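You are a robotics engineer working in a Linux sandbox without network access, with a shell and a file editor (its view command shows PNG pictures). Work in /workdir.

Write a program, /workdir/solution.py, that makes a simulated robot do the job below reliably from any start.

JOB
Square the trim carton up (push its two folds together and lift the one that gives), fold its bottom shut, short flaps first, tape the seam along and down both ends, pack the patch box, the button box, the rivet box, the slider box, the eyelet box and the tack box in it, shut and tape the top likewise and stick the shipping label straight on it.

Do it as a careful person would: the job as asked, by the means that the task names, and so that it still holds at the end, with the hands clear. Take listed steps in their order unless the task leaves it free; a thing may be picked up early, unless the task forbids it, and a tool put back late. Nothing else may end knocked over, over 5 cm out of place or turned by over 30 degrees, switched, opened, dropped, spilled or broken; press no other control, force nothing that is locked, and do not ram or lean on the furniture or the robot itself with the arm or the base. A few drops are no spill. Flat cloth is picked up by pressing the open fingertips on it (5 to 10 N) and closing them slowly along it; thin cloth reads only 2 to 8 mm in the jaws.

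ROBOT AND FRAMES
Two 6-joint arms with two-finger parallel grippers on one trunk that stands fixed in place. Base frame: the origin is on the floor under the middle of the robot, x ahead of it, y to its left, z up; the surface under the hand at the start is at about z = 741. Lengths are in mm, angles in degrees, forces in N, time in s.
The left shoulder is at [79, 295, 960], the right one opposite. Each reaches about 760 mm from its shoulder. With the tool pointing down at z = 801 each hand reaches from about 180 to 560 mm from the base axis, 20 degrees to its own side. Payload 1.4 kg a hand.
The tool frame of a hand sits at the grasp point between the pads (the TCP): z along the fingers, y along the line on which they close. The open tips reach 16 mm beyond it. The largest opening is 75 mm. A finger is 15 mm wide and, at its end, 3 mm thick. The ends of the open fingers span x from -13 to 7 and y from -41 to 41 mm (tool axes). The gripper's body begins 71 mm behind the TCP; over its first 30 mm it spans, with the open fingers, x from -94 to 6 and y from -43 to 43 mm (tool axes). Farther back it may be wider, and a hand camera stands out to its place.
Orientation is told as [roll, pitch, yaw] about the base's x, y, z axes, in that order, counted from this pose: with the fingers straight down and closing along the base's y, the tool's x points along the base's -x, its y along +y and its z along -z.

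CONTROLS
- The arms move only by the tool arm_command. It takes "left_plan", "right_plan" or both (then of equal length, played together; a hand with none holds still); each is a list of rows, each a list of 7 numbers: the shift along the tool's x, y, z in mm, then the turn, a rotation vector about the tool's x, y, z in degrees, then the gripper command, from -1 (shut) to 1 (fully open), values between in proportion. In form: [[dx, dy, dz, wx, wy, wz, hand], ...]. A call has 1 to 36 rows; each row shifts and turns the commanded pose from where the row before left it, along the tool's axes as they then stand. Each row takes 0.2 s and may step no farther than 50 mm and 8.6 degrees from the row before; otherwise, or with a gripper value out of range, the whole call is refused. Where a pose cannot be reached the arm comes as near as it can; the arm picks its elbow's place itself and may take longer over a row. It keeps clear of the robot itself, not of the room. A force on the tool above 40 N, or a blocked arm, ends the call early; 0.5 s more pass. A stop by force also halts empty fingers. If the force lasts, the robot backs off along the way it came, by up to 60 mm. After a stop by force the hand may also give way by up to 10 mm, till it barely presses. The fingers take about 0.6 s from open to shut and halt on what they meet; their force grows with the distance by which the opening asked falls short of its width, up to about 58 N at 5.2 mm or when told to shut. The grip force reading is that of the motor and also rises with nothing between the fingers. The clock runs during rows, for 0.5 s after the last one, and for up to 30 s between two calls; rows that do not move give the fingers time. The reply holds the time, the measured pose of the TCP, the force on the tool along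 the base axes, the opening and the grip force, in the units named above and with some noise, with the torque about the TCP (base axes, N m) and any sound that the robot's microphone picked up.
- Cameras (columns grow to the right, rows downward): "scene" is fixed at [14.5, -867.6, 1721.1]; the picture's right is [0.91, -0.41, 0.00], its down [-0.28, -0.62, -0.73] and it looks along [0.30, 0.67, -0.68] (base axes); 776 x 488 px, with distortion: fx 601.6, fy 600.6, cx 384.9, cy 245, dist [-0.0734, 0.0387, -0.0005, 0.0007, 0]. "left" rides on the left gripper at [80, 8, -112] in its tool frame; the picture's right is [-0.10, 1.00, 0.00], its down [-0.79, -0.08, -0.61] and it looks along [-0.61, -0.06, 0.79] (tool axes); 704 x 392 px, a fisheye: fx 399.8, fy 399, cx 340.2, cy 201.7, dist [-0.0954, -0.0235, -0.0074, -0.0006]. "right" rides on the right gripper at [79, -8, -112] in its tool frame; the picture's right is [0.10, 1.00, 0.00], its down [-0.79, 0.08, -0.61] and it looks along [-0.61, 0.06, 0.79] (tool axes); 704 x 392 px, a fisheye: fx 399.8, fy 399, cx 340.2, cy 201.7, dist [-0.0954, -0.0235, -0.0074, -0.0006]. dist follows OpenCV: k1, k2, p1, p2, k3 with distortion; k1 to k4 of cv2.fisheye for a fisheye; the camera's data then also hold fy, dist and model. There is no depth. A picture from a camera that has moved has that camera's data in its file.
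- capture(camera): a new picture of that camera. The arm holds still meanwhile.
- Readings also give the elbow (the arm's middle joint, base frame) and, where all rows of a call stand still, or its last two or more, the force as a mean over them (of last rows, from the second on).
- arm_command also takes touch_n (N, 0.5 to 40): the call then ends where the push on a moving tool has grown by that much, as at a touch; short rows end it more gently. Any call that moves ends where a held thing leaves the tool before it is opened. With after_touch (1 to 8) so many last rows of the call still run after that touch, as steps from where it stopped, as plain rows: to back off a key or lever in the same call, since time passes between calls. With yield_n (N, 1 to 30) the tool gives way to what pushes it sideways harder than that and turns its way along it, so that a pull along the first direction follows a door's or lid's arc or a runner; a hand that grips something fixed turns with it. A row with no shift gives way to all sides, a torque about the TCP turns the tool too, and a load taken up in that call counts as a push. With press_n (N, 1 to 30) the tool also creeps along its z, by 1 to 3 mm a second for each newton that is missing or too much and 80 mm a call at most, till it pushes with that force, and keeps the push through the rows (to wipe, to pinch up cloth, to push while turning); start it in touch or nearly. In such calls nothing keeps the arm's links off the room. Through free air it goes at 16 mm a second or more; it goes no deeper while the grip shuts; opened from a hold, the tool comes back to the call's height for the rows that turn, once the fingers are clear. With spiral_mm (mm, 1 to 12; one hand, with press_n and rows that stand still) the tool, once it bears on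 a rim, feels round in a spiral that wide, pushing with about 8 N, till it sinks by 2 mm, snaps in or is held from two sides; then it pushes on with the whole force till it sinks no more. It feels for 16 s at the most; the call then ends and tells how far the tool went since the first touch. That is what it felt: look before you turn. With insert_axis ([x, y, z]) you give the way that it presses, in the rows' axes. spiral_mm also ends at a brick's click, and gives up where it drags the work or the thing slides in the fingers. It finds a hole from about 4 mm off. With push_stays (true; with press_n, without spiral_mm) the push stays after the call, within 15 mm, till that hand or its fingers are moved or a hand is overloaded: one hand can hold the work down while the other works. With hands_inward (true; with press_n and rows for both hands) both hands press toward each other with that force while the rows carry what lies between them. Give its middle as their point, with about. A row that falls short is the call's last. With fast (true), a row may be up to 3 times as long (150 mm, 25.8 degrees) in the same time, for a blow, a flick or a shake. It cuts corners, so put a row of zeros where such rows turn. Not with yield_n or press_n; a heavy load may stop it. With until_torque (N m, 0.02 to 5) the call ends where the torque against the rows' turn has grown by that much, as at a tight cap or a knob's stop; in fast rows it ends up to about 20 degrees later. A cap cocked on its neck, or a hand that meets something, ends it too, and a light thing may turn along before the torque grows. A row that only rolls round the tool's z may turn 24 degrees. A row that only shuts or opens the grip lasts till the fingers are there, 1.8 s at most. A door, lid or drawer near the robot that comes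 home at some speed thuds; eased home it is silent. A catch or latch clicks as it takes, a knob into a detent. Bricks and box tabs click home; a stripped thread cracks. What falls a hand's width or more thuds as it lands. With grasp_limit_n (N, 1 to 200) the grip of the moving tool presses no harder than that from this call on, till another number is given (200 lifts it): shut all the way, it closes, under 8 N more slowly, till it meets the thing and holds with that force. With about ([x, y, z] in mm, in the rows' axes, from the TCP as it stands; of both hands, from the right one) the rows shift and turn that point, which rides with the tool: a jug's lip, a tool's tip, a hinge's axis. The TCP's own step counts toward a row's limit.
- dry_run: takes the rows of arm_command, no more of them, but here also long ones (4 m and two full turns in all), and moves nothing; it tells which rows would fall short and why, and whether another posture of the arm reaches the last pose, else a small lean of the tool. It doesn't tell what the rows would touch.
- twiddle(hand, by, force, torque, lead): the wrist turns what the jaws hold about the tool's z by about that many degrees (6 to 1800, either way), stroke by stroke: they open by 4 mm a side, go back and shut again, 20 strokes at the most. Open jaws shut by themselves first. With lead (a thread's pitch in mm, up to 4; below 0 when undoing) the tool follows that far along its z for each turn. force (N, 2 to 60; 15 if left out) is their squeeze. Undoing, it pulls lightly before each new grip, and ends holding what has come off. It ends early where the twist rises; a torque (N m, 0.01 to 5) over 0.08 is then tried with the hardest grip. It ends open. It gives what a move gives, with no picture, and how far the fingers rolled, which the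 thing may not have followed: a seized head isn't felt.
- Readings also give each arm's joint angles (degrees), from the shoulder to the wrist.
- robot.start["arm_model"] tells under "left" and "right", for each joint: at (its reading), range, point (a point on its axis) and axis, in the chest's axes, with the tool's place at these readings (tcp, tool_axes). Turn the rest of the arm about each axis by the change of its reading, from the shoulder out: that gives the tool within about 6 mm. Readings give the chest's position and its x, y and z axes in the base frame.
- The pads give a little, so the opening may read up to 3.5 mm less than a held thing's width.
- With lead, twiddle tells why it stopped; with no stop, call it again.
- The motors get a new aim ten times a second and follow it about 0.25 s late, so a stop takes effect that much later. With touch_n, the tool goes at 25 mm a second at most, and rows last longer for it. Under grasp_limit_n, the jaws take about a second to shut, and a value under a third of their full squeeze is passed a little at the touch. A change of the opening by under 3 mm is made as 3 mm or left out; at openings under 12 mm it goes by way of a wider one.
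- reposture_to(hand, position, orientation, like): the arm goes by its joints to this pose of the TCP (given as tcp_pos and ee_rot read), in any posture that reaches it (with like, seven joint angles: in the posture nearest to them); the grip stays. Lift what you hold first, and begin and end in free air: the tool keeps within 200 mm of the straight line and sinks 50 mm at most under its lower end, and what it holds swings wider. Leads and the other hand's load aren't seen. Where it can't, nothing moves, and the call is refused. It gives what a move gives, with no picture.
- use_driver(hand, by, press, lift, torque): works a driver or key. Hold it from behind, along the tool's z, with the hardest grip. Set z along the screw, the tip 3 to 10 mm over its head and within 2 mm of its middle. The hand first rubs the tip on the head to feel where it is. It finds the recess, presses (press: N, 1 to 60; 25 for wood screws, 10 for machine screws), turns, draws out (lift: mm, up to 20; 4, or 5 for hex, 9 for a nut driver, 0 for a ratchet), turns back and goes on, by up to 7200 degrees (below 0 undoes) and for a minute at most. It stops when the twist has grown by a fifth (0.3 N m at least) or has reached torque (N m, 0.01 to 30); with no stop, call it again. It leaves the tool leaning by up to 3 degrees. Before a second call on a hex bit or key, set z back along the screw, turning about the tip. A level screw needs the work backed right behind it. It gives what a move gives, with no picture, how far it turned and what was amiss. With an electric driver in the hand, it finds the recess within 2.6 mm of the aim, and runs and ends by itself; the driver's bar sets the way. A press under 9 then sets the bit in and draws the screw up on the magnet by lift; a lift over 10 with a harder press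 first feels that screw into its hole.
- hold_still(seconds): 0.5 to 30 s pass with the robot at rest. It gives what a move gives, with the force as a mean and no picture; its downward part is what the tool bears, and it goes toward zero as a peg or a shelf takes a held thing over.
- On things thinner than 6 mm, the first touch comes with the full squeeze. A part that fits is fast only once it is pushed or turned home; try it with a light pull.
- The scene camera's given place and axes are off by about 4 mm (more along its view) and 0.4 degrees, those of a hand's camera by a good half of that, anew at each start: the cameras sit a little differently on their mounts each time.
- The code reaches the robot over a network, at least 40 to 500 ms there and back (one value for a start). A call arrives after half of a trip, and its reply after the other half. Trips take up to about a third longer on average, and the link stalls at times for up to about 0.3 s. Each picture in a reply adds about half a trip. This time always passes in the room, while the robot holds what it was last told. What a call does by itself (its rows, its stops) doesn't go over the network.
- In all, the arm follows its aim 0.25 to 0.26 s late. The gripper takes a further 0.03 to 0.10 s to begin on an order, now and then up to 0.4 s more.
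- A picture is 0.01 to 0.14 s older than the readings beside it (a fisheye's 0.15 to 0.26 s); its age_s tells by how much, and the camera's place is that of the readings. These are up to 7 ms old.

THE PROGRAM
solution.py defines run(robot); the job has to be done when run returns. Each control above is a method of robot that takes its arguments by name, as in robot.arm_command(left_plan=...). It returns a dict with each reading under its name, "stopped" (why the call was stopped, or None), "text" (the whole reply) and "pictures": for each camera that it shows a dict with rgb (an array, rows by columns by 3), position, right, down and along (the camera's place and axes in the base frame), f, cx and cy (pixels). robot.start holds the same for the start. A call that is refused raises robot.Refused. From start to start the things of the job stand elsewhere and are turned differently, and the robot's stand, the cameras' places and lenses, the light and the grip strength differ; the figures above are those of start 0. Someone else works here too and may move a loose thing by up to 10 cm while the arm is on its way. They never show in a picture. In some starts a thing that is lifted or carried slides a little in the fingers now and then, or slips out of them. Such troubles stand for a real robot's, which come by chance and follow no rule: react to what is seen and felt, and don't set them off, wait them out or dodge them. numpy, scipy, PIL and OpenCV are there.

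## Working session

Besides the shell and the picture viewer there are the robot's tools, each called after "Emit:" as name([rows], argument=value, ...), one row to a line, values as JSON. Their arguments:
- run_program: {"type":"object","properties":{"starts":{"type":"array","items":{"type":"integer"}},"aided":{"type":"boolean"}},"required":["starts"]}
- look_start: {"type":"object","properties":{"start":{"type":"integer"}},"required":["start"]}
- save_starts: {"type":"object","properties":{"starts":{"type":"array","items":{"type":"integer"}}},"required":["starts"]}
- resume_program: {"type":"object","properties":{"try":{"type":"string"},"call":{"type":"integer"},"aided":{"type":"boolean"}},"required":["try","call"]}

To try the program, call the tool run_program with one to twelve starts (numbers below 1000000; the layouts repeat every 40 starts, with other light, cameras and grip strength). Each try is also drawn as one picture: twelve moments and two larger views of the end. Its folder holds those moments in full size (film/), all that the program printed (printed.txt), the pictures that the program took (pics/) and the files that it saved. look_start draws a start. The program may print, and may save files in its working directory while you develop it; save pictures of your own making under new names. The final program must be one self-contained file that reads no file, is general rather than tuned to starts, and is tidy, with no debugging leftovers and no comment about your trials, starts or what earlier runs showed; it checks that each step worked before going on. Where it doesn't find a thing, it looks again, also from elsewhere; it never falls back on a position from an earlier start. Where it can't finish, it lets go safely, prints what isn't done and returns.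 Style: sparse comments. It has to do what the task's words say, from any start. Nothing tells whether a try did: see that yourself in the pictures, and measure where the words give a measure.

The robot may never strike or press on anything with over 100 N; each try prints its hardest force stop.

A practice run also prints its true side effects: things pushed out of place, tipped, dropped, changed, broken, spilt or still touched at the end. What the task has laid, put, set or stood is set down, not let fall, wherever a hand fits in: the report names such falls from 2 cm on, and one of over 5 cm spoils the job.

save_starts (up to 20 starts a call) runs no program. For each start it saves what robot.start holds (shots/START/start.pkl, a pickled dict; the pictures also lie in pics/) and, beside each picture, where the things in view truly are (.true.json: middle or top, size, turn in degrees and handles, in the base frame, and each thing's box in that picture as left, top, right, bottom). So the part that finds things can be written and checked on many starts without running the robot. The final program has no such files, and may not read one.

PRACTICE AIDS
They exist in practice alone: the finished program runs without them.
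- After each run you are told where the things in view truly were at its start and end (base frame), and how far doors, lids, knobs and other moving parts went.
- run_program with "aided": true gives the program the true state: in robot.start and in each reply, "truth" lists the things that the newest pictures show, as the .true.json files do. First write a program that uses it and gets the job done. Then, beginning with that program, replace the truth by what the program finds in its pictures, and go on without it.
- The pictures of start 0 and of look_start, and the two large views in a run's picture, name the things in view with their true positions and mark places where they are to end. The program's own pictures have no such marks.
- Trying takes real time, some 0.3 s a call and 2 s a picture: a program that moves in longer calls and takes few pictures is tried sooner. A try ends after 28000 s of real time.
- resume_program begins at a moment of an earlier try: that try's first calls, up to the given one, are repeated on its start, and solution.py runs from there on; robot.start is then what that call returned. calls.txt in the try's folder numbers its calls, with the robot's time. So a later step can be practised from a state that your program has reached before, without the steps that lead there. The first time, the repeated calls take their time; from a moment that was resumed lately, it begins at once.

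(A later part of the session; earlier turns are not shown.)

View /workdir/tmp/m.png

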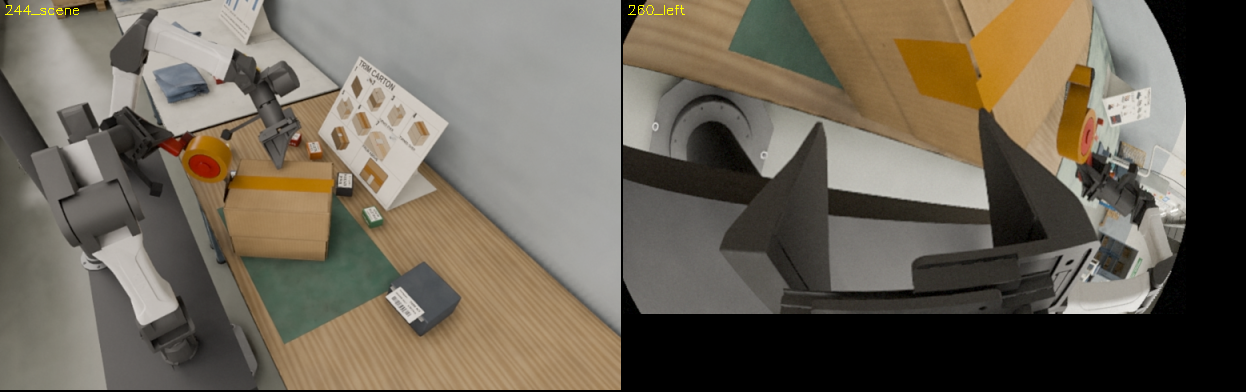

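```bash
cd /workdir; python3 - <<'E'
s=open('src/b_arms.py').read()
s=s.replace("for z in (-130, -165, -200, -235)]","for z in (-130, -165)]")
s=s.replace("links = np.vstack([np.linspace(joints[3], joints[2], 7),","links = np.vstack([joints[4], (joints[3] + joints[4]) / 2, np.linspace(joints[3], joints[2], 7),")
s=s.replace("np.linspace(joints[2], joints[1], 5)[1:],\n                           [joints[0]","\n                           np.linspace(joints[2], joints[1], 5)[1:], [joints[0]").replace("7), \n","7),\n")
open('src/b_arms.py','w').write(s)
s=open('mk.py').read()
s=s.replace('nf = n - 13 - nl - 19','nf = n - 15 - nl - 17').replace('"wrist" if k < nf + 16 else "cam" if k < nf + 19 else "load" if k < n - 13','"wrist" if k < nf + 14 else "cam" if k < nf + 17 else "load" if k < n - 15')
open('mk.py','w').write(s)
s=open('devlib.py').read()
s=s.replace('''            for l in str(out.get("text", "")).splitlines():
                if any(x in l.lower() for x in ("sound", "heard", "micro")): print("  TEXT #%d" % self.n, l[:200])
''','')
open('devlib.py','w').write(s)
E
sed -i 's/(136,0,62),(136,-55,62)/(136,0,47),(136,-55,47)/; s/for al in (10,20,30)/for al in (10,20)/; s/(385,-60),(420,-60),(450,-60),(400,-120),(440,-120)/(385,-60),(410,-60),(435,-60),(410,-100)/' k16.py; python3 k16.py
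```

```text
10 (385, -60):  | 35  27/ 37  27/ 18  | 45  33/ 18  33/ 18  | 55  32/  1  28/  1  | 65  24/  0  14/  0
10 (410, -60):  | 35  30/ 53  30/ 20  | 45  37/ 39  35/ 18  | 55  32/ 26  28/ 18  | 65  24/ 23  14/ 18
10 (435, -60):  | 35  33/ 56  33/ 32  | 45  40/ 56  35/ 24  | 55  32/ 51  28/ 21  | 65  24/ 47  14/ 21
10 (410, -100):  | 35  31/ 56  31/ 20  | 45  34/ 41  32/ 18  | 55  27/ 26  19/ 18  | 65  19/ 42   6/ 18
20 (385, -60):  | 35  22/ 37  22/ 34  | 45  27/ 18  27/ 18  | 55  33/ -5  33/ -5  | 65  30/-14  23/-14
20 (410, -60):  | 35  25/ 51  25/ 34  | 45  31/ 37  31/ 34  | 55  36/ 19  36/ 19  | 65  29/ 10  22/ 10
20 (435, -60):  | 35  28/ 56  28/ 38  | 45  34/ 53  34/ 35  | 55  36/ 42  36/ 34  | 65 -99/-42  22/ 34
20 (410, -100):  | 35  25/ 54  25/ 34  | 45  31/ 38  31/ 34  | 55  32/ 19  28/ 19  | 65  26/ 18  14/ 18
```

```bash
cd /workdir; for r in 014 022 026; do echo "=== $r"; sed -n '/^def run/,$p' runs/${r}_start7/solution.py; cat runs/${r}_start7/log.txt 2>/dev/null | cut -c1-200| head -50; done; cat bot0.py | head -80
```

```text
=== 014
def run(robot):
    b = Bot(robot)
    t = b.truth["trim carton"]
    O = V(*t["centre"][:2], 741); yaw = t["yaw"] + 90
    u = rz(yaw) @ V(0, -1, 0); w = rz(yaw) @ V(1, 0, 0)
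    P = lambda a, c, h: O + u * a + w * c + EZ * h
    RR = lambda r, p=0: rz(yaw) @ rpy(r, 0, 0) @ turn(V(0,1,0), p)
    c = -10
    b.quiet = True
    b.go(left=tip(P(-135, c, 40), RR(-50)), right=tip(P(305, c, 40), RR(45)))
    b.go(left=tip(P(-135, c, -12), RR(-50)), right=tip(P(305, c, -12), RR(45)), step=15)
    b.go(left=tip(P(-105, c, -12), RR(-50)), right=tip(P(270, c, -3), RR(47)), step=8)
    b.snap("right")
    b.quiet = False
    b.go(right=tip(P(260,c,55), RR(47)), step=8)
    for k in range(1,8):
        b.go(left=tip(P(-105+k*6, c, -12), RR(-50-k)), right=tip(P(260-k*10,c,55+2*k), RR(47+k*1.5)), step=5)
        th = 180-b.truth["trim carton back wall"]["now"]
        if th > 6 or b.last["stopped"]: break
    def arc(a, roll, du, dz, pitch=0):
        R = RR(roll, pitch)
        return P(120 + 170*math.cos(math.radians(a)) + du, c, 5 + 170*math.sin(math.radians(a)) + dz) - R @ V(0, 6.5, -6), R, -1
    b.go(left=tip(P(-108, c, -12), RR(-55)), right=arc(28, 30, -35, 0), step=8)
    for a, ro, du, dz, pi in ((45,15,-25,-8,0),(60,5,-20,-10,-5),(75,-5,-16,-12,-10),(90,-15,-14,-14,-15),(105,-25,-10,-18,-20)):
        b.go(right=arc(a,ro,du,dz,pi), step=8)
    b.snap("scene"); b.tell()
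    b.go(right=arc(108,-30,0,-32,-25), step=8)
    b.go(left=tip(P(-170, c, 10), RR(-62)), step=10)
    b.go(left=tip(P(-300, c, 120), RR(-45)), step=30)
    for a, ro, du, dz, pi in ((120,-30,0,-30,-25),(135,-25,0,-28,-25),(150,-20,5,-22,-25)):
        b.go(right=arc(a,ro,du,dz,pi), step=8)
    b.snap("scene"); b.tell()
    for a, ro, du, dz, pi in ((135,-20,0,-10,-25),(115,-20,0,-5,-25),(95,-15,5,-5,-25),(70,-10,20,10,-25)):
        b.go(right=arc(a,ro,du,dz,pi), step=12)
    b.snap("scene"); b.tell()
    b.hold(10)
r 9 382,-306,807 47,0,-3 e 3,-21,-14 -5,-2,1 F 1,-6,-1 w 0.0  
    [408.0, -33.0, 753.0] -92.0 4 bw=178 lw=2 rw=2
l 10 402,77,739 -51,0,-3 e 8,12,7 0,-1,1 F 1,8,8 w 0.0  
r 10 382,-296,809 49,0,-3 e 5,-30,-15 -7,-2,0 F 0,-9,-1 w 0.0  
    [411.0, -33.0, 753.0] -92.0 5 bw=178 lw=2 rw=2
l 11 402,71,739 -52,0,-3 e 12,17,7 1,-1,2 F -1,10,6 w 0.0  
r 11 383,-286,810 50,0,-3 e 9,-40,-18 -9,-4,0 F 1,-13,-1 w 0.0  
    [414.0, -33.0, 752.0] -92.0 4 bw=178 lw=2 rw=2
l 13 401,65,739 -53,0,-3 e 16,22,7 2,-2,2 F 1,12,7 w 0.0  
r 13 383,-277,812 52,0,-3 e 14,-48,-22 -11,-5,0 F 1,-14,-1 w 0.0  
    [419.0, -33.0, 752.0] -91.0 4 bw=178 lw=2 rw=2
l 14 401,59,738 -54,0,-3 e 18,27,7 3,-1,3 F -2,17,10 w 0.0  
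r 14 384,-267,814 53,0,-3 e 17,-56,-25 -13,-6,0 F 1,-18,0 w 0.0  
    [421.0, -33.0, 743.0] -91.0 0 bw=168 lw=12 rw=12
l 16 402,86,738 -55,0,-3 e 16,12,7 1,-2,2 F -3,6,6 w 0.0  
r 16 384,-272,817 30,0,-3 e 6,-35,-11 -8,-2,0 F -2,-10,0 w 0.0  
    [419.0, -23.0, 743.0] -92.0 0 bw=162 lw=18 rw=18
r 17 385,-254,851 15,0,-3 e 1,-33,-5 -7,0,0 F 2,-9,2 w 0.0  
    [417.0, -24.0, 743.0] -93.0 0 bw=147 lw=33 rw=33
r 19 387,-225,877 5,-5,-3 e -2,-35,2 -7,0,0 F 0,-9,4 w 0.0  
    [417.0, -24.0, 743.0] -93.0 0 bw=133 lw=47 rw=47
r 21 389,-189,893 -5,-10,-2 e -3,-32,13 -7,0,0 F -5,-7,6 w 0.0  
    [417.0, -24.0, 743.0] -93.0 0 bw=116 lw=64 rw=64
r 23 392,-148,898 -16,-14,1 e -4,-27,24 -6,0,1 F -3,-5,10 w 0.0  
    [417.0, -24.0, 744.0] -93.0 1 bw=99 lw=81 rw=81
r 25 394,-109,890 -26,-18,6 e -1,-9,8 -2,0,0 F -4,-4,0 w 0.0  
    [414.0, -27.0, 744.0] -93.0 1 bw=71 lw=109 rw=109
    [414.0, -27.0, 744.0] -93.0 1 bw=71 lw=109 rw=109
r 27 395,-110,874 -32,-21,10 e 3,0,11 0,-1,0 F 0,-1,3 w 0.0  
    [414.0, -28.0, 745.0] -93.0 1 bw=64 lw=116 rw=116
l 29 406,149,759 -62,0,-3 e 0,-1,2 0,0,0 F -2,-1,2 w 0.0  
    [411.0, -27.0, 743.0] -91.0 0 bw=65 lw=115 rw=115
l 31 412,276,872 -45,0,-3 e -2,-2,-4 -1,1,0 F 3,1,-2 w 0.0  
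    [411.0, -27.0, 743.0] -91.0 0 bw=65 lw=115 rw=115
r 33 396,-78,862 -32,-21,10 e 0,-4,5 0,0,0 F -3,-4,0 w 0.0  
    [411.0, -23.0, 743.0] -91.0 0 bw=54 lw=126 rw=126
r 35 398,-43,836 -27,-23,8 e 1,-10,12 -2,0,0 F -1,-4,4 w 0.0  
    [414.0, -16.0, 743.0] -91.0 0 bw=45 lw=135 rw=135
r 37 399,-20,806 -22,-23,6 e 2,-24,38 -5,-1,1 F -1,-1,12 w 0.0  
    [416.0, -6.0, 743.0] -91.0 0 lw=135 rw=135
    [416.0, -6.0, 743.0] -91.0 0 lw=135 rw=135
r 39 398,-42,853 -22,-23,6 e -1,-5,-4 -2,1,0 F 1,2,0 w 0.0  
    [415.0, -2.0, 743.0] -92.0 0 lw=133 rw=133
r 41 396,-91,892 -22,-23,6 e 0,1,-2 -1,0,0 F 4,5,1 w 0.0  
    [415.0, -1.0, 743.0] -92.0 0 bw=69 lw=111 rw=111
r 43 392,-152,907 -16,-24,4 e -1,1,-3 -1,0,0 F 2,2,0 w 0.0  
    [415.0, -1.0, 743.0] -92.0 0 bw=90 lw=90 rw=90
r 45 388,-240,912 -11,-25,2 e 1,0,-1 0,0,0 F 4,2,0 w 0.0  
    [415.0, -1.0, 743.0] -92.0 0 bw=91 lw=89 rw=89
    [415.0, -1.0, 743.0] -92.0 0 bw=91 lw=89 rw=89
=== 022
def run(robot):
    b = Bot(robot)
    b.snap("scene"); b.tell()
    c,Rc,_ = true_pose(b)
    yaw = math.degrees(math.atan2(Rc[1,2],Rc[0,2]))
    H0 = c + Rc@V(0,86.5,-50.5)
    print("H0",H0,yaw)
    p,R = b.cmd["right"]
    b.go(right=(p+V(-30,-40,90),R,1))
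    p,R = pinch(H0,yaw,40,45,-1,-40,ef=0)
    b.move(right=(p-R[:,2]*80,R,1))
    b.snap("right")
    b.go(right=(p,R,1),step=15)
    b.snap("right"); b.snap("scene"); b.tell()
    b.go(right=(*pinch(H0,yaw,40,45,-1,-40,ef=25),0.0),n=3)
    b.go(right=(*pinch(H0,yaw,40,45,-1,-40),-1),n=4)
    b.snap("scene"); b.tell()
    H1 = V(390,-70,926)+V(87,0,0)
    for f,z,e in [(0.15,980,45),(0.4,1005,70),(0.7,990,85),(0.85,965,90),(1,935,90)]:
        H=H0+(H1-H0)*f; H[2]=z
        b.go(right=(*pinch(H,yaw*(1-f),e,45,-1,-40),-1),step=12)
        b.snap("scene"); b.tell()
    b.go(right=(*b.cmd["right"],0),n=3)
    p,R = b.cmd["right"]
    b.snap("scene"); b.tell()
    b.go(right=(p-R[:,2]*60,R,0))
    b.snap("scene"); b.tell()
      C ('415,-3,830', 'e1', '3,100,1', 'e3', '100,-3,0', np.float64(0.8)) bw=91 lw=89 rw=89
H0 [364.32245105  -1.55208624 916.03207832] -1.8954131587809
r 58 358,-279,1000 -11,-24,2 e -3,0,-2 0,0,0 F 1,1,0 w 74.9  
      C ('415,-3,830', 'e1', '3,100,1', 'e3', '100,-3,0', np.float64(0.8)) bw=91 lw=89 rw=89
r 62 260,-95,952 -59,-27,126 e 0,0,2 0,0,0 F 2,1,2 w 74.9  
      C ('415,-3,830', 'e1', '3,100,1', 'e3', '100,-3,0', np.float64(0.9)) bw=91 lw=89 rw=89
r 64 305,-40,916 -59,-27,126 e -3,-3,-2 0,0,0 F -2,-1,1 w 74.9  
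      C ('415,-2,830', 'e1', '3,100,1', 'e3', '100,-3,0', np.float64(0.9)) bw=91 lw=89 rw=89
      C ('415,-2,830', 'e1', '3,100,1', 'e3', '100,-3,0', np.float64(0.9)) bw=91 lw=89 rw=89
r 67 310,-40,941 -59,-27,126 e -5,-4,-7 -1,1,0 F -1,-1,-4 w 37.8  
      C ('419,-3,835', 'e1', '3,100,1', 'e3', '100,-3,-5', np.float64(1.4)) bw=92 lw=88 rw=88
r 68 319,-40,953 -59,-27,126 e 6,1,13 0,-4,0 F -2,1,-1 w 2.7  
      C ('432,-1,838', 'e1', '9,100,4', 'e3', '99,-9,-11', np.float64(3.5)) bbf=-27 bw=94 lw=86 rw=86
      C ('432,-1,838', 'e1', '9,100,4', 'e3', '99,-9,-11', np.float64(3.5)) bbf=-27 bw=94 lw=86 rw=86
r 71 339,-51,1021 -55,-30,124 e 2,-2,-1 0,-1,0 F -1,0,-2 w 2.7  
      C ('411,-7,872', 'e1', '11,99,3', 'e3', '90,-8,-43', np.float64(6.3)) bbf=-17 bw=98 lw=82 rw=82
      C ('411,-7,872', 'e1', '11,99,3', 'e3', '90,-8,-43', np.float64(6.3)) bbf=-17 bw=98 lw=82 rw=82
r 73 389,-69,1060 -27,-42,108 e 3,0,6 1,-3,-1 F -2,-1,-2 w 2.7  
      C ('396,-15,898', 'e1', '11,99,2', 'e3', '66,-6,-75', np.float64(7.5)) bbf=-17 bw=100 lw=80 rw=80
      C ('396,-15,898', 'e1', '11,99,2', 'e3', '66,-6,-75', np.float64(7.5)) bbf=-17 bw=100 lw=80 rw=80
r 76 438,-89,1048 -7,-45,94 e 9,3,15 2,-5,0 F -4,0,-2 w 2.7  
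      C ('414,-25,898', 'e1', '11,99,3', 'e3', '46,-3,-89', np.float64(11.3)) bbf=-16 bw=105 lw=75 rw=75
      C ('401,-25,900', 'e1', '14,99,2', 'e3', '35,-4,-93', np.float64(12.5)) bbf=-12 bw=105 lw=75 rw=75
r 77 460,-100,1023 0,-45,90 e 10,4,22 3,-5,0 F -1,-1,0 w 2.7  
      C ('414,-30,892', 'e1', '14,99,2', 'e3', '24,-1,-97', np.float64(12.9)) bbf=-8 bw=106 lw=74 rw=74
      C ('415,-30,892', 'e1', '14,99,2', 'e3', '24,-1,-97', np.float64(13.0)) bbf=-8 bw=106 lw=74 rw=74
r 80 477,-110,993 0,-45,90 e 6,5,18 3,-3,0 F 0,0,2 w 2.7  
      C ('407,-33,877', 'e1', '15,99,0', 'e3', '0,0,-100', np.float64(16.2)) bbf=4 bw=109 lw=71 rw=71
      C ('407,-33,877', 'e1', '15,99,0', 'e3', '0,0,-100', np.float64(16.2)) bbf=4 bw=109 lw=71 rw=71
r 82 477,-110,993 0,-45,90 e 0,1,11 1,-2,0 F -1,0,1 w 37.8  
      C ('405,-34,877', 'e1', '16,99,0', 'e3', '0,0,-100', np.float64(15.6)) bbf=-2 bw=109 lw=71 rw=71
      C ('405,-34,877', 'e1', '16,99,0', 'e3', '0,0,-100', np.float64(15.6)) bbf=-2 bw=109 lw=71 rw=71
r 83 477,-152,1035 0,-45,90 e -2,0,4 0,-1,0 F -5,1,-3 w 37.8  
      C ('403,-36,877', 'e1', '13,99,1', 'e3', '-1,1,-100', np.float64(14.2)) bbf=-2 bw=109 lw=71 rw=71
      C ('403,-36,877', 'e1', '13,99,1', 'e3', '-1,1,-100', np.float64(14.2)) bbf=-2 bw=109 lw=71 rw=71
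=== 026
def run(robot):
    b = mkbot(robot); assume(b,(403,-10,877),rz(-3)@EY,-EZ)
    p,R = b.cmd["right"]
    b.go(right=(p+V(8,45,10),R),step=10); b.look()
    for k in range(4):
        c,m,n,Z,g = walls(b)
        if abs(g-90)<2: break
        p,R = b.cmd["right"]
        b.go(right=(p+m*170*sin(90-g),R),step=10); b.look()
    b.go(right=(*b.cmd["right"],0),n=3)
    p,R = b.cmd["right"]
    b.go(right=(p+V(0,-30,30),rpy(0,-55,90))); b.look()
    c,m,n,Z,g = walls(b)
    print(c,m,Z,g)
    b.move(right=(V(440,-200,1045),rpy(15,-50,60),-1))
    sp = lambda th, **k: both(lambda s: shortpose(c-n*s*12,m,Z,s,th,r=68,**k))
    b.move(**sp(0,off=50,up=0))
    for th in (0,15,30,45,60,75,90,105,120,135,135):
        assume(b,(403,-10,877),rz(-3)@EY,-EZ,lb=th,rb=th)
        b.push(**sp(th))
        b.look()
    b.look("right")
    b.go(**sp(90,up=10),step=10)
    b.go(**sp(20,up=10),step=15)
    b.look(); b.look("left")
    b.hold(5)
r #50 485,-65,1003 0,-45,90 e 1,-1,11 2,-1,0 F -6,-1,-3 w 2.7  
      C 403,-12,879 e1 8,100,-2 e3 -1,-1,-100 7 bbf=3 bw=99 lw=81 rw=81
r #52 486,-39,1003 0,-45,90 e 0,-3,12 2,-1,0 F -4,-2,-1 w 2.7  
      C 402,2,880 e1 5,100,-2 e3 0,-2,-100 1 bbf=2 bw=92 lw=88 rw=88
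r #54 486,-39,1003 0,-45,90 e 1,-2,10 1,-1,0 F -2,-1,0 w 37.4  
r #55 486,-69,1033 0,-55,90 e 1,-1,-2 0,0,0 F 8,2,2 w 37.4  
      C 401,2,877 e1 4,100,0 e3 0,0,-100 2 bbf=-2 bw=92 lw=88 rw=88
[400.73254214   2.31389512   0.        ] [ 0.0348995   0.99939083 -0.        ] 927.7035968764513 88.2
r #57 440,-200,1045 15,-50,60 e 4,1,1 0,-1,0 F 0,0,0 w 0.0  
l #58 395,192,1002 0,-25,-92 e 1,2,-2 0,1,-1 F 2,0,-1 w 0.0  
r #58 406,-188,1002 0,-25,88 e 1,-2,0 1,0,0 F 3,0,2 w 0.0  
l #59 393,140,1004 1,-25,-92 e -3,2,1 0,0,-1 F -1,1,-2 w 0.0  
r #59 406,-136,1002 0,-24,88 e -3,-4,4 0,0,0 F -4,-2,-3 w 0.0  
      C 401,2,877 e1 5,100,0 e3 0,0,-100 2 bbf=-2 bw=92 lw=88 rw=88
l #61 396,121,999 0,-26,-91 e -4,7,5 0,0,-1 F -3,3,-1 w 0.0  
r #61 412,-114,996 0,-26,88 e -3,-9,8 0,0,-1 F -4,-3,1 w 0.0  
      C 404,5,877 e1 3,100,0 e3 0,0,-100 2 bbf=-2 bw=92 lbf=5 lw=88 rbf=8 rw=88
l #63 396,98,989 0,-28,-91 e -3,19,3 3,0,0 F -3,6,0 w 0.0  
r #63 412,-90,986 0,-28,89 e -2,-22,5 -3,0,-2 F 3,-4,4 w 0.0  
      C 407,9,877 e1 -3,100,0 e3 0,0,-100 2 bbf=-2 bw=92 lbf=15 lw=88 rbf=16 rw=88
l #65 395,69,981 0,-32,-92 e 0,27,1 5,-1,1 F -1,6,2 w 0.0  
r #65 412,-62,979 0,-32,90 e 1,-30,4 -5,-1,-3 F 0,-6,2 w 0.0  
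      C 407,8,877 e1 -3,100,0 e3 0,0,-100 1 bbf=-2 bw=91 lbf=38 lw=89 rbf=38 rw=89
l #67 392,49,970 0,-35,-93 e -3,21,5 4,0,1 F 0,4,3 w 0.0  
r #67 409,-40,967 1,-35,90 e 4,-17,9 -2,-2,-2 F 0,-4,3 w 0.0  
      C 406,-8,877 e1 -12,99,0 e3 0,0,-100 1 bbf=-2 bw=89 lbf=49 lw=91 rbf=65 rw=91
l #69 394,44,952 0,-35,-93 e -1,2,18 -1,-2,-1 F 2,2,7 w 0.0  
r #69 407,-43,948 2,-33,89 e 1,-3,8 0,-1,0 F -2,-1,0 w 0.0  
      C 410,-29,877 e1 -12,99,0 e3 0,0,-100 1 bbf=-2 bw=89 lbf=55 lw=91 rbf=31 rw=91
l #71 392,56,924 -2,-31,-90 e 2,-14,28 -5,-3,-2 F -2,0,6 w 0.0  
r #71 410,-50,934 1,-32,87 e -1,1,6 0,0,0 F 2,1,0 w 0.0  
      C 410,-29,878 e1 -12,99,0 e3 0,0,-100 1 bbf=-2 bw=89 lbf=83 lw=91 rbf=31 rw=91
l #73 389,74,896 -3,-24,-88 e 4,-17,17 -5,-2,-2 F -3,0,2 w 0.0  
r #73 411,-56,919 1,-29,88 e 3,3,14 2,-2,0 F -1,0,4 w 0.0  
      C 408,-15,877 e1 -8,100,0 e3 0,0,-100 2 bbf=-2 bw=93 lbf=132 lw=87 rbf=29 rw=87
l #75 387,83,891 -3,-21,-89 e 6,-20,15 -5,-2,-2 F 1,-2,3 w 0.0  
r #75 408,-64,894 2,-25,87 e 10,19,31 5,-5,1 F 0,6,8 w 0.0  
      C 409,-14,877 e1 -8,100,0 e3 0,0,-100 2 bbf=-2 bw=93 lbf=142 lw=87 rbf=37 rw=87
l #77 386,96,879 -2,-19,-89 e 9,-30,18 -7,-3,-3 F 1,-5,5 w 0.0  
r #77 400,-90,863 5,-19,85 e 20,52,48 11,-9,4 F -4,9,11 w 0.0  
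      C 414,-17,878 e1 -9,100,0 e3 0,0,-100 1 bbf=-2 bw=91 lbf=154 lw=89 rbf=51 rw=89
l #79 382,106,876 -4,-17,-88 e 13,-39,20 -9,-5,-4 F 2,-8,6 w 0.0  
r #79 394,-114,855 8,-12,82 e 27,73,54 15,-11,6 F -5,13,13 w 0.0  
      C 415,-18,877 e1 -10,100,0 e3 0,0,-100 1 bbf=-2 bw=92 lbf=154 lw=88 rbf=51 rw=88
      C 415,-18,877 e1 -10,100,0 e3 0,0,-100 1 bbf=-2 bw=92 lbf=154 lw=88 rbf=51 rw=88
l #82 391,58,952 0,-32,-92 e -4,2,-6 1,1,-1 F -3,0,-2 w 0.0  
r #82 411,-54,952 0,-32,88 e -1,-1,-4 -1,0,0 F 0,0,0 w 0.0  
l #83 393,116,1009 0,-27,-92 e -4,0,-5 0,1,-1 F -1,0,-2 w 0.0  
r #83 409,-112,1009 0,-27,88 e -2,2,-1 0,0,0 F 4,2,2 w 0.0  
      C 408,-26,877 e1 -8,100,0 e3 0,0,-100 2 bbf=-2 bw=92 lbf=100 lw=88 rbf=25 rw=88


class Bot:
    def __init__(self, robot):
        self.r = robot
        self.last = robot.start
        self.kin = {s: Kin(robot.start["arm_model"][s], np.array(robot.start["chest position"])) if "arm_model" in robot.start else Kin(MODEL[s], V(0,0,960)) for s in SIDES}
        self.cmd = {s: self.pose(s) for s in SIDES}
        self.grip = {s: min(1, self.last[s + "_grip_width"] / 37.5 - 1) for s in SIDES}
        self.truth = {t["name"]: t for t in robot.start.get("truth", [])}

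    def pose(self, s):
        return np.array(self.last[s + "_tcp_pos"], float), rpy(*self.last[s + "_ee_rot"])

    def q(self, s):
        return np.array(self.last[s + "_joint angles"])[Kin.J]

    def rows(self, s, path):
        p, R = self.cmd[s]
        out = []
        for p2, R2, g in path:
            out.append([float(x) for x in np.r_[R.T @ (p2 - p), rotvec(R.T @ R2), np.clip(g,-1,1)]])
            p, R = p2, R2
        self.cmd[s] = (p, R)
        self.grip[s] = g
        return out

    def line(self, a, b, g, n):
        w = rotvec(a[1].T @ b[1])
        return [(a[0] + (b[0] - a[0]) * k / n, a[1] @ from_rotvec(w * k / n), g) for k in range(1, n + 1)]

    def ok(self, s, path):
        q = self.q(s)
        for p, R, g in path:
            q, e = self.kin[s].ik(p, R, q)
            if e > 1:
                print("UNREACHABLE", s, p.round(), to_rpy(R).round(), q.round(), round(e))
                return False
        return True

    def play(self, paths, **kw):
        if not all(self.ok(s, paths[s]) for s in paths):
            raise RuntimeError("unreachable")
        n = max(len(p) for p in paths.values())
        for i in range(0, n, 36):
            self.last = self.r.arm_command(**{s + "_plan": self.rows(s, paths[s][i:i + 36]) for s in paths}, **kw)
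            self.truth.update({t["name"]: t for t in self.last.get("truth", [])})
            if self.last["stopped"]:
                break
        for s in paths:
            p, R = self.pose(s)
            if not self.quiet or self.last["stopped"]: print(s[0], "#%d" % self.r.n, I(self.cmd[s][0]), I(to_rpy(self.cmd[s][1])), "e", I(p - self.cmd[s][0]), I(rotvec(R @ self.cmd[s][1].T)), "F", I(self.last[s + "_force"]), "w", self.last[s + "_grip_width"], (self.last["stopped"] or "")[:70], self.last.get("sound", ""))
            if self.last["stopped"]:
                self.cmd[s] = (p, R)
        if self.truth and self.loud: self.tell()
        return self.last

    def settle(self, tol=1.0, tries=3, **tg):
        q, self.quiet = self.quiet, True
        for k in range(tries):
            new = {}
            for s, t in tg.items():
                p, R = self.pose(s)
                if np.linalg.norm(t[0] - p) > tol or np.linalg.norm(rotvec(t[1] @ R.T)) > 1:
                    new[s] = (self.cmd[s][0] + t[0] - p, t[1] @ R.T @ self.cmd[s][1])
            if not new:
                break
            self.go(**new)
        self.quiet = q
        if not q: print("  settle", k, {s: (self.pose(s)[0] - t[0]).round(1).tolist() for s, t in tg.items()})

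    quiet = False
    loud = False

    def hold(self, t):
        self.last = self.r.hold_still(seconds=t)
        self.truth.update({t["name"]: t for t in self.last.get("truth", [])})
        self.tell()

    def go(self, left=None, right=None, step=35, n=1, **kw):
```

```bash
cd /workdir; cat >> h1.py <<'E'
def clamp(P, axis, half, lean, pitch, cam, gap=75):
    """both hands' open tips on opposite faces; axis points to the left hand; pitch 0 is down, 90 forward"""
    fwd = np.cross(axis, EZ); d = -EZ*cos(pitch) + fwd*sin(pitch); out = {}
    for s in SIDES:
        inw = -axis*SIGN[s]
        R = axes(d*cos(lean) + inw*sin(lean), (inw*cos(lean) - d*sin(lean))*cam)
        pt = V(7 if cam > 0 else -13, 0, 16)
        out[s] = (P - inw*half - R@pt, R, gap/37.5-1), inw, pt
    return out
E
cat > k16.py <<'E'
from dev2 import *
exec(open('h1.py').read())
a=arms(7)
def mg(s,P):
    q=a.solve(s,*P[:2])
    if q is None: return '   -   '
    return '%3d/%3d'%(a.kin[s].margin(q),min(99,a.clearance({OTHER[s]:V(-60,10,85,60,90,0),s:q},[s])))
for cam,lean in ((1,45),(1,55),(-1,52)):
  for x in (380,420):
   for z in (800,830,880):
    print(cam,lean,x,z,' | '.join(' '.join(mg(s,clamp(V(x,-40,z),EY,123,lean,p,cam)[s][0]) for p in (-10,0,20,45,70,80,90,100)) for s in SIDES))
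print()
for cam,lean in ((1,45),(1,55),(-1,52)):
  for yaw,half in ((50,123),(25,123),(-40,88)):
    print(cam,lean,yaw,' | '.join(' '.join(mg(s,clamp(V(410,-60,890),rz(yaw)@EY,half,lean,p,cam)[s][0]) for p in (-10,0,20,45,70,80,90,100)) for s in SIDES))
E
python3 k16.py
```

```text
1 45 380 800  13/ 33  13/ 41  13/ 26  15/ 11    -       -       -       -    |  32/ 33  33/ 41  33/ 26  22/ 11    -       -       -       -   
1 45 380 830  13/ 56  13/ 56  13/ 56  15/ 41    -       -       -       -    |  32/ 56  33/ 56  33/ 56  21/ 41    -       -       -       -   
1 45 380 880  13/ 56  13/ 56  13/ 56  15/ 56   1/ 51    -       -       -    |  30/ 56  33/ 56  33/ 56  23/ 56   9/ 56    -       -       -   
1 45 420 800  14/ 33  14/ 41  14/ 26  17/ 11    -       -       -       -    |  31/ 33  32/ 41  32/ 26  31/ 11    -       -       -       -   
1 45 420 830  14/ 56  14/ 56  14/ 56  17/ 41    -       -       -       -    |  31/ 56  32/ 56  32/ 56  31/ 41   3/ 33    -       -       -   
1 45 420 880  14/ 56  14/ 56  14/ 56  17/ 56   9/ 56    -       -       -    |  26/ 56  32/ 56  32/ 56  31/ 56  16/ 56    -       -       -   
1 55 380 800  14/ 15  14/ 22  14/  8  17/ -1    -       -       -       -    |  32/ 15  31/ 22  29/  8  25/ -1    -       -       -       -   
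1 55 380 830  14/ 45  14/ 52  14/ 38  17/ 27    -       -       -       -    |  32/ 45  31/ 52  29/ 38  25/ 27   3/ 27    -       -       -   
1 55 380 880  14/ 56  14/ 56  14/ 56  17/ 56   3/ 56    -       -       -    |  31/ 56  31/ 56  29/ 56  25/ 56  16/ 56    -       -       -   
1 55 420 800  15/ 15  15/ 22  15/  8  18/ -2    -       -       -       -    |  32/ 15  31/ 22  29/  8  26/ -2   6/ -2    -       -       -   
1 55 420 830  15/ 45  15/ 52  15/ 38  18/ 27   0/ 27    -       -       -    |  32/ 45  31/ 52  29/ 38  26/ 27  11/ 27    -       -       -   
1 55 420 880  15/ 56  15/ 56  15/ 56  18/ 56  11/ 56    -       -       -    |  27/ 56  31/ 56  29/ 56  26/ 56  22/ 56   2/ 56    -       -   
-1 52 380 800  33/ 30  36/ 30  30/ 30  15/ 20    -       -       -       -    |  29/ 30  29/ 30  29/ 30  12/ 20    -       -       -       -   
-1 52 380 830  33/ 56  36/ 56  32/ 56  15/ 50    -       -       -       -    |  29/ 56  29/ 56  29/ 56  12/ 50    -       -       -       -   
-1 52 380 880  33/ 56  36/ 56  36/ 56  17/ 56    -       -       -       -    |  28/ 56  29/ 56  29/ 56  15/ 56   0/ 48    -       -       -   
-1 52 420 800  33/ 30  36/ 30  40/ 30  24/ 20    -       -       -       -    |  28/ 30  29/ 30  29/ 30  22/ 20    -       -       -       -   
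-1 52 420 830  33/ 56  36/ 56  41/ 56  24/ 50    -       -       -       -    |  28/ 56  29/ 56  29/ 56  22/ 50    -       -       -       -   
-1 52 420 880  33/ 56  36/ 56  41/ 56  26/ 56   4/ 56    -       -       -    |  24/ 56  29/ 56  29/ 56  24/ 56   8/ 56    -       -       -   

1 45 50    -       -       -       -       -       -       -       -    |    -       -       -       -       -       -       -       -   
1 45 25    -       -       -       -       -       -       -       -    |    -       -     17/ 56  26/ 56  13/ 56   8/ 56   3/ 56    -   
1 45 -40    -       -      6/ 56  27/ 56  17/ 56  15/ 56  14/ 56    -    |    -       -       -       -       -       -       -       -   
1 55 50    -       -       -       -       -       -       -       -    |    -       -       -       -       -       -       -       -   
1 55 25    -       -       -       -       -       -       -       -    |    -       -      2/ 56  20/ 56   7/ 56   1/ 56    -       -   
1 55 -40    -       -       -     19/ 56   9/ 56   6/ 56   4/ 56    -    |    -       -       -       -       -       -       -       -   
-1 52 50  26/  3  27/  2  30/  2  32/  0  17/ -1  13/ -2    -       -    |    -       -       -       -       -       -       -       -   
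-1 52 25  38/ 56  34/ 56  25/ 56  15/ 56   4/ 33    -       -       -    |    -       -       -       -       -       -       -       -   
-1 52 -40    -       -       -       -       -     10/ 56   4/ 56    -    |  26/ 51  22/ 51  15/ 49   7/ 47   1/ 30    -       -       -   
```

```bash
cd /workdir; cat > k16.py <<'E'
from dev2 import *
exec(open('h1.py').read())
a=arms(7)
def ok(s,P):
    q=a.solve(s,*P[:2])
    return q is not None and a.kin[s].margin(q)>7 and a.clearance({OTHER[s]:V(-60,10,85,60,90,0),s:q},[s])>8
def rng(P,half,lean,cam):
    good=[p for p in range(-80,111,5) if all(ok(s,clamp(P,EY,half,lean,p,cam)[s][0]) for s in SIDES)]
    return '%4d..%3d'%(good[0],good[-1]) if good else '    -    '
for cam,lean in ((1,45),(-1,52),(-1,60)):
 for half in (123,):
  for z in (800,830,890):
    print(cam,lean,half,z,' '.join('%d:'%x+rng(V(x,0,z),half,lean,cam) for x in (300,340,380,420,460,500)))
E
time python3 k16.py
```

```text
1 45 123 800 300: -50.. 30 340: -50.. 50 380: -45.. 50 420: -35.. 50 460: -30.. 50 500: -20.. 50
1 45 123 830 300: -55.. 30 340: -45.. 55 380: -40.. 60 420: -35.. 65 460: -25.. 70 500: -20.. 75
1 45 123 890 300: -45.. 35 340: -40.. 55 380: -30.. 70 420: -25.. 70 460: -20.. 75 500: -15.. 80
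-1 52 123 800 300: -55.. 20 340: -45.. 35 380: -40.. 50 420: -35.. 55 460: -25.. 60 500: -20.. 65
-1 52 123 830 300: -50.. 25 340: -45.. 35 380: -40.. 55 420: -30.. 60 460: -25.. 65 500: -20.. 70
-1 52 123 890 300: -40.. 35 340: -35.. 45 380: -30.. 55 420: -25.. 70 460: -20.. 70 500: -10.. 75
-1 60 123 800 300: -55.. 25 340: -50.. 40 380: -45.. 50 420: -35.. 55 460: -30.. 60 500:  25.. 65
-1 60 123 830 300: -55.. 25 340: -45.. 40 380: -40.. 55 420: -35.. 60 460: -25.. 65 500: -20.. 70
-1 60 123 890 300: -45.. 35 340: -40.. 45 380: -35.. 65 420: -25.. 70 460: -20.. 75 500: -15.. 75
real	0m46.261s
user	0m46.279s
sys	0m0.052s
```

```bash
cd /workdir; python3 - <<'E'
s=open('h1.py').read()
s=s[:s.index('def clamp(')]
s+='''def lowest(C):
    return min(c[2] - np.abs(R[2]) @ half for c, R, half in C.panels())
def rested(C, centre, R, lift=0):
    C = Carton(V(*centre[:2], 0), R, C.shear, C.flaps); C.centre[2] = TABLE + lift - lowest(C); return C
def best_way(a, s, options):
    """options: (key, poses); the one with most room in the joints and around the hand"""
    best = (-99, None); park = {OTHER[s]: V(-60,10,85,60,90,0)}
    for key, poses in options:
        q = a.solve(s, *poses[0][:2]); score = 99
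        if q is None: continue
        for P in poses:
            q, miss = a.kin[s].ik(P[0], P[1], q)
            score = min(score, a.kin[s].margin(q), a.clearance({**park, s: q}, [s])) if miss < 1 else -99
            if score <= best[0]: break
        else: best = (score, key)
    return best
def carry(a, C, axis, centre, R, force=9, gap=60, look=False):
    spin = rotvec(R @ C.R.T)
    way = [C] + [rested(C, C.centre + (V(*centre, 0) - C.centre)*f, from_rotvec(spin*f) @ C.R, 12) for f in np.linspace(0, 1, 10)] + [rested(C, centre, R)]
    half = (LONG, SHORT)[axis] + 1.75
    def hand(K, s, cam, pitch, off=0):
        out = C.R[:,axis]*np.sign(C.R[1,axis])*SIGN[s]; lean = 46 if cam > 0 else 54
        d = -EZ*cos(pitch) + unit(np.cross(out*SIGN[s], EZ))*sin(pitch)
        T = K.R @ C.R.T; out, d = T@out, T@d
        H = axes(d*cos(lean) - out*sin(lean), (-out*cos(lean) - d*sin(lean))*cam); pt = V(7 if cam > 0 else -13, 0, 16)
        return (K.centre + out*(half+off) - H@pt, H, gap/37.5-1), out, pt
    a.room.pop("carton", None)
    how = {s: best_way(a, s, [((cam, p), [hand(way[0], s, cam, p, 35)[0]] + [hand(K, s, cam, p)[0] for K in way[::2] + way[-1:]]) for cam in (1,-1) for p in range(-50, 90, 5)]) for s in SIDES}
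    print("carry", how); expect(a, C)
    def poses(K, off, f):
        out = {}
        for s in SIDES:
            P, n, pt = hand(K, s, *how[s][1], off); out[s] = a.bend(s, P, -n*f + EZ*0.55*(f > 0), pt)
        return out
    def report(K):
        for s in SIDES:
            P, n, pt = hand(K, s, *how[s][1]); print("   ", s[0], "err", I(tipat(a,s,pt) - P[0] - P[1]@pt), "F", I(a.force(s, pt)), "rot", I(rotvec(a.pose(s)[1]@P[1].T)))
    a.go(**{s: (*a.cmd[s], gap/37.5-1) for s in SIDES})
    a.travel(**poses(C, 35, 0))
    P = [poses(C, 0, 0), poses(C, 0, force)]
    a.go(step=10, **{s: [p[s] for p in P] for s in SIDES}); report(C); see(a, C); a.room.pop("carton")
    for part in ((way[1:4], way[4:7], way[7:10], way[10:]) if look else (way[1:],)):
        P = [poses(K, 0, force) for K in part]
        a.go(step=14, **{s: [p[s] for p in P] for s in SIDES}); report(part[-1]); see(a, part[-1]); a.room.pop("carton")
    P = [poses(way[-1], 0, 0), poses(way[-1], 35, 0)]
    a.go(step=12, **{s: [p[s] for p in P] for s in SIDES})
    return see(a, way[-1])
'''
open('h1.py','w').write(s)
E
cat h1.py > t1.py; cat >> t1.py <<'E'
def run(robot):
    a = mkarms(robot); r = a.robot
    C = stand(385,-43,59,flaps=(90,90,90,90,0,0,0,0)); expect(a, C)
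    put_gun(a, *r.mem["gun"], gun_grip(20)); gun_seen(a); C = see(a, C)
    R = turn(EY, 90) @ stand(0,0,90).R
    C = carry(a, C, 1, (370,-40), R, look=True)
    C = carry(a, C, 1, (385,-40), turn(EY, 90) @ R, look=True)
E
V=1 python3 mk.py t1.py 47 211
```

```text
after call 219 Traceback (most recent call last):
  File "/workdir/mk.py", line 66, in <module>
    m = Mock(); M["run"](m); print("mock ok, %.0f s (cpu %.0f)" % (m.t, time.time() - t0))
                ~~~~~~~~^^^
  File "/workdir/solution.py", line 809, in run
    C = carry(a, C, 1, (370,-40), R, look=True)
  File "/workdir/solution.py", line 795, in carry
    a.travel(**poses(C, 35, 0))
               ~~~~~^^^^^^^^^^
  File "/workdir/solution.py", line 789, in poses
    P, n, pt = hand(K, s, *how[s][1], off); out[s] = a.bend(s, P, -n*f + EZ*0.55*(f > 0), pt)
               ~~~~^^^^^^^^^^^^^^^^^^^^^^^
TypeError: Value after * must be an iterable, not NoneType

! #213 r:finger-fixed0=6 r:load-fixed0=-1
! #214 r:finger-fixed0=3 r:load-fixed0=-3
put r 330,-525,763 rpy 0,20,-120 lag 0,0,0 F 0,0,0 w 0.0 330,-525,763
! #215 r:finger-fixed0=3 r:load-fixed0=-3
   gun None
carry {'left': (13.278687659865227, (1, 45)), 'right': (-99, None)}
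```

```bash
cd /workdir; cat > k16.py <<'E'
from dev2 import *
exec(open('h1.py').read())
a=arms(7); a.grip={s:0.6 for s in SIDES}
def plan(C,axis,centre,R,leans=((1,46),(-1,54))):
    spin = rotvec(R @ C.R.T)
    way = [C] + [rested(C, C.centre + (V(*centre, 0) - C.centre)*f, from_rotvec(spin*f) @ C.R, 12) for f in np.linspace(0, 1, 6)] + [rested(C, centre, R)]
    half = (LONG, SHORT)[axis] + 1.75
    def hand(K, s, cam, lean, pitch, off=0):
        out = C.R[:,axis]*np.sign(C.R[1,axis])*SIGN[s]
        d = -EZ*cos(pitch) + unit(np.cross(out*SIGN[s], EZ))*sin(pitch)
        T = K.R @ C.R.T; out, d = T@out, T@d
        H = axes(d*cos(lean) - out*sin(lean), (-out*cos(lean) - d*sin(lean))*cam); pt = V(7 if cam > 0 else -13, 0, 16)
        return (K.centre + out*(half+off) - H@pt, H)
    how = {s: best_way(a, s, [((cam, p), [hand(way[0], s, cam, l, p, 35)] + [hand(K, s, cam, l, p) for K in way]+[hand(way[-1], s, cam, l, p, 35)]) for cam,l in leans for p in range(-50, 90, 5)]) for s in SIDES}
    return ' '.join('%d%s'%v for v in how.values())
F=(90,90,90,90,0,0,0,0)
if __name__=="__main__":
  print('yaw only', plan(stand(410,-60,50,flaps=F),1,(420,0),stand(0,0,90).R), '|', plan(stand(410,-60,50,flaps=F),1,(420,0),stand(0,0,75).R))
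  for x0,x1 in ((400,350),(430,380),(460,380),(400,400)):
    for y in (0,-50):
      for axis,yaw in ((0,0),(1,90)):
        C=stand(x0,y,yaw,flaps=F); R=turn(EY,90)@C.R; K=rested(C,(x0,y),R)
        print(x0,x1,y,axis,plan(C,axis,(x1,y),R),'|',plan(K,axis,(x1,y),turn(EY,90)@R), '| rev', plan(stand(x1,y,yaw,flaps=F),axis,(x0,y),turn(EY,-90)@C.R))
E
time python3 k16.py
```

```text
yaw only 19(1, 55) 20(-1, -20) | 28(1, 40) 23(-1, -30)
400 350 0 0 19(1, 60) 19(1, 60) | 13(-1, 55) 13(-1, 55) | rev 12(1, -30) 12(1, -30)
400 350 0 1 14(1, 55) 14(1, 55) | 16(-1, 50) 16(-1, 50) | rev 14(1, -35) 14(1, -35)
400 350 -50 0 17(-1, 50) 19(1, 65) | 16(-1, 50) 14(1, 60) | rev 12(-1, -35) 11(1, -25)
400 350 -50 1 19(-1, 50) 17(1, 65) | 17(-1, 45) 15(1, 65) | rev 17(-1, -40) 15(1, -25)
430 380 0 0 22(1, 65) 22(1, 65) | 14(1, 60) 14(1, 60) | rev 10(1, -25) 10(1, -25)
430 380 0 1 15(-1, 60) 15(-1, 60) | 17(-1, 55) 17(-1, 55) | rev 15(1, -25) 15(1, -25)
430 380 -50 0 18(-1, 60) 19(1, 70) | 17(-1, 55) 17(1, 65) | rev 11(1, -30) 8(1, -25)
430 380 -50 1 21(-1, 60) 15(1, 65) | 17(-1, 50) 17(1, 65) | rev 19(-1, -30) 13(1, -25)
460 380 0 0 23(1, 65) 23(1, 65) | 17(-1, 60) 17(-1, 60) | rev 15(1, -25) 15(1, -25)
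460 380 0 1 19(-1, 65) 19(-1, 65) | 17(-1, 55) 17(-1, 55) | rev 16(-1, -25) 16(-1, -25)
460 380 -50 0 25(-1, 60) 21(1, 70) | 17(-1, 55) 17(1, 65) | rev 15(-1, -30) 13(1, -20)
460 380 -50 1 26(-1, 60) 19(1, 70) | 17(-1, 50) 17(-1, 65) | rev 24(-1, -30) 16(1, -20)
400 400 0 0 17(1, 65) 17(1, 65) | 12(1, 60) 12(1, 60) | rev 7(1, -30) 7(1, -30)
400 400 0 1 14(1, 60) 14(1, 60) | 14(1, 60) 14(1, 60) | rev 11(1, -30) 12(1, -30)
400 400 -50 0 13(-1, 55) 14(1, 70) | 12(-1, 55) 12(1, 65) | rev 8(1, -30) 5(1, -25)
400 400 -50 1 15(-1, 55) 12(1, 65) | 17(-1, 50) 15(1, 65) | rev 14(-1, -30) 10(1, -25)
real	1m37.233s
user	1m37.335s
sys	0m0.055s
```

```bash
cd /workdir; cat h1.py > t1.py; cat >> t1.py <<'E'
def run(robot):
    a = mkarms(robot); r = a.robot
    C = stand(385,-43,59,flaps=(90,90,90,90,0,0,0,0)); expect(a, C)
    put_gun(a, *r.mem["gun"], gun_grip(20)); gun_seen(a); C = see(a, C)
    R = stand(0,0,90).R
    C = carry(a, C, 1, (420,-40), R)
    R = turn(EY, 90) @ R
    C = carry(a, C, 1, (385,-40), R, look=True)
    C = carry(a, C, 1, (365,-40), turn(EY, 90) @ R, look=True)
E
V=1 python3 mk.py t1.py 47 211 | grep -v err
```

```text
mock ok, 67 s (cpu 8)
! #213 r:finger-fixed0=6 r:load-fixed0=-1
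! #214 r:finger-fixed0=3 r:load-fixed0=-3
put r 330,-525,763 rpy 0,20,-120 lag 0,0,0 F 0,0,0 w 0.0 330,-525,763
! #215 r:finger-fixed0=3 r:load-fixed0=-3
   gun None
carry {'left': (19.430295978803372, (1, 55)), 'right': (22.029361213601362, (-1, -10))}
carry {'left': (19.287574613993428, (-1, 50)), 'right': (16.994096720638808, (1, 65))}
carry {'left': (16.96169106734041, (-1, 40)), 'right': (np.float64(14.716067870580105), (1, 60))}
! #254 r:body-gun0=-14
```

```bash
cd /workdir; sed -i 's/for K in way\[::2\] + way\[-1:\]\])/for K in way[::2] + way[-1:]] + [hand(way[-1], s, cam, p, 35)[0]])/' h1.py; cat h1.py > t1.py; cat >> t1.py <<'E'
def run(robot):
    a = mkarms(robot); r = a.robot
    C = stand(385,-43,59,flaps=(90,90,90,90,0,0,0,0)); expect(a, C)
    put_gun(a, *r.mem["gun"], gun_grip(20)); gun_seen(a); C = see(a, C)
    R = stand(0,0,90).R
    C = carry(a, C, 1, (420,-20), R)
    R = turn(EY, 90) @ R
    C = carry(a, C, 1, (385,-10), R, look=True)
    C = carry(a, C, 1, (365,0), turn(EY, 90) @ R, look=True)
E
V=1 python3 mk.py t1.py 47 211 | grep -v err
```

```text
mock ok, 66 s (cpu 8)
! #213 r:finger-fixed0=6 r:load-fixed0=-1
! #214 r:finger-fixed0=3 r:load-fixed0=-3
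put r 330,-525,763 rpy 0,20,-120 lag 0,0,0 F 0,0,0 w 0.0 330,-525,763
! #215 r:finger-fixed0=3 r:load-fixed0=-3
   gun None
carry {'left': (21.52575703741411, (1, 55)), 'right': (22.029361213601362, (-1, -10))}
carry {'left': (15.34874394427402, (-1, 55)), 'right': (18.248138823948736, (1, 65))}
carry {'left': (12.698312454048462, (-1, 40)), 'right': (np.float64(14.716035192513573), (1, 60))}
```

Emit:
resume_program(try="047_start7", call=211, aided=true)

```text
start 7: the program ran to its end; ended at 409 s after 44 calls; force stops 0; side effects: none; picture: runs/048_start7/film.png
truly, at the start (base frame, mm): trim carton middle [406.0, -35.0, 743.0], turned -93.0 degrees; patch box middle [633.0, 15.0, 759.0], turned -124.0 degrees; trim carton inside top [361.0, -33.0, 829.0], turned -93.0 degrees; button box middle [359.0, 185.0, 757.0], turned 148.0 degrees; rivet box middle [633.0, 206.0, 755.0], turned -108.0 degrees; slider box middle [594.0, 301.0, 755.0], turned -48.0 degrees; eyelet box middle [635.0, -131.0, 754.0], turned 81.0 degrees; tack box middle [361.0, 346.0, 754.0], turned 72.0 degrees; shipping label middle [516.0, -414.0, 815.0], turned -85.0 degrees; trim carton front bottom flap middle [312.0, -30.0, 743.0], turned to 0.0 degrees (shut 90.0, open 0.0); trim carton left bottom flap middle [318.0, 5.0, 750.0], turned to 0.0 degrees (shut 90.0, open 0.0); trim carton left wall middle [408.0, 1.0, 750.0], turned to 2.0 degrees (shut 90.0, open 0.0); trim carton back bottom flap middle [305.0, -200.0, 753.0], turned to 0.0 degrees (shut 90.0, open 0.0); trim carton back wall middle [398.0, -204.0, 753.0], turned to 178.0 degrees (shut 90.0, open 0.0); trim carton right bottom flap middle [307.0, -235.0, 746.0], turned to -0.0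 degrees (shut 90.0, open 0.0); trim carton right wall middle [397.0, -240.0, 746.0], turned to 2.0 degrees (shut 90.0, open 0.0)
truly, at the end (base frame, mm): trim carton middle [358.0, 42.0, 916.0], turned -1.0 degrees; patch box middle [633.0, 15.0, 759.0], turned -124.0 degrees; trim carton inside top [358.0, 87.0, 830.0], turned -1.0 degrees; button box middle [358.0, 188.0, 757.0], turned 149.0 degrees; rivet box middle [633.0, 206.0, 755.0], turned -108.0 degrees; slider box middle [594.0, 301.0, 755.0], turned -48.0 degrees; eyelet box middle [635.0, -131.0, 754.0], turned 81.0 degrees; tack box middle [361.0, 346.0, 754.0], turned 72.0 degrees; shipping label middle [516.0, -414.0, 815.0], turned -85.0 degrees; trim carton front bottom flap middle [358.0, 93.0, 873.0], turned to 90.2 degrees (shut 90.0, open 0.0); trim carton front top flap middle [357.0, -51.0, 912.0], turned to 5.9 degrees (shut 90.0, open 0.0); trim carton left bottom flap middle [283.0, 90.0, 831.0], turned to 89.9 degrees (shut 90.0, open 0.0); trim carton back bottom flap middle [365.0, 93.0, 786.0], turned to 90.2 degrees (shut 90.0, open 0.0); trim carton right bottom flap middle [440.0, 88.0, 828.0], turned to 89.9 degrees (shut 90.0, open 0.0); trim carton back top flap middle [363.0, -51.0, 743.0], turned to 0.9 degrees (shut 90.0, open 0.0); trim carton right top flap middle [481.0, -49.0, 830.0], turned to 1.4 degrees (shut 90.0, open 0.0)
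truly, parts that move: trim carton front bottom flap turns from 90 (shut) to 0 (open) degrees: 0 at the start, 0 to 90.3 on the way, 90.2 at the end; trim carton left bottom flap turns from 90 (shut) to 0 (open) degrees: 0 at the start, 0 to 90.1 on the way, 89.9 at the end; trim carton left wall turns from 90 (shut) to 0 (open) degrees: 2 at the start, 2 to 87.8 on the way, 87.7 at the end; trim carton back bottom flap turns from 90 (shut) to 0 (open) degrees: 0 at the start, 0 to 90.2 on the way, 90.2 at the end; trim carton back wall turns from 90 (shut) to 0 (open) degrees: 178 at the start, 92.2 to 178 on the way, 92.3 at the end; trim carton right bottom flap turns from 90 (shut) to 0 (open) degrees: -0 at the start, -0 to 90.3 on the way, 89.9 at the end; trim carton right wall turns from 90 (shut) to 0 (open) degrees: 2 at the start, 2 to 87.8 on the way, 87.7 at the end; trim carton left top flap turns from 90 (shut) to 0 (open) degrees: -0.5 at the start, -2.1 to -0.5 on the way, -1.3 at the end
```

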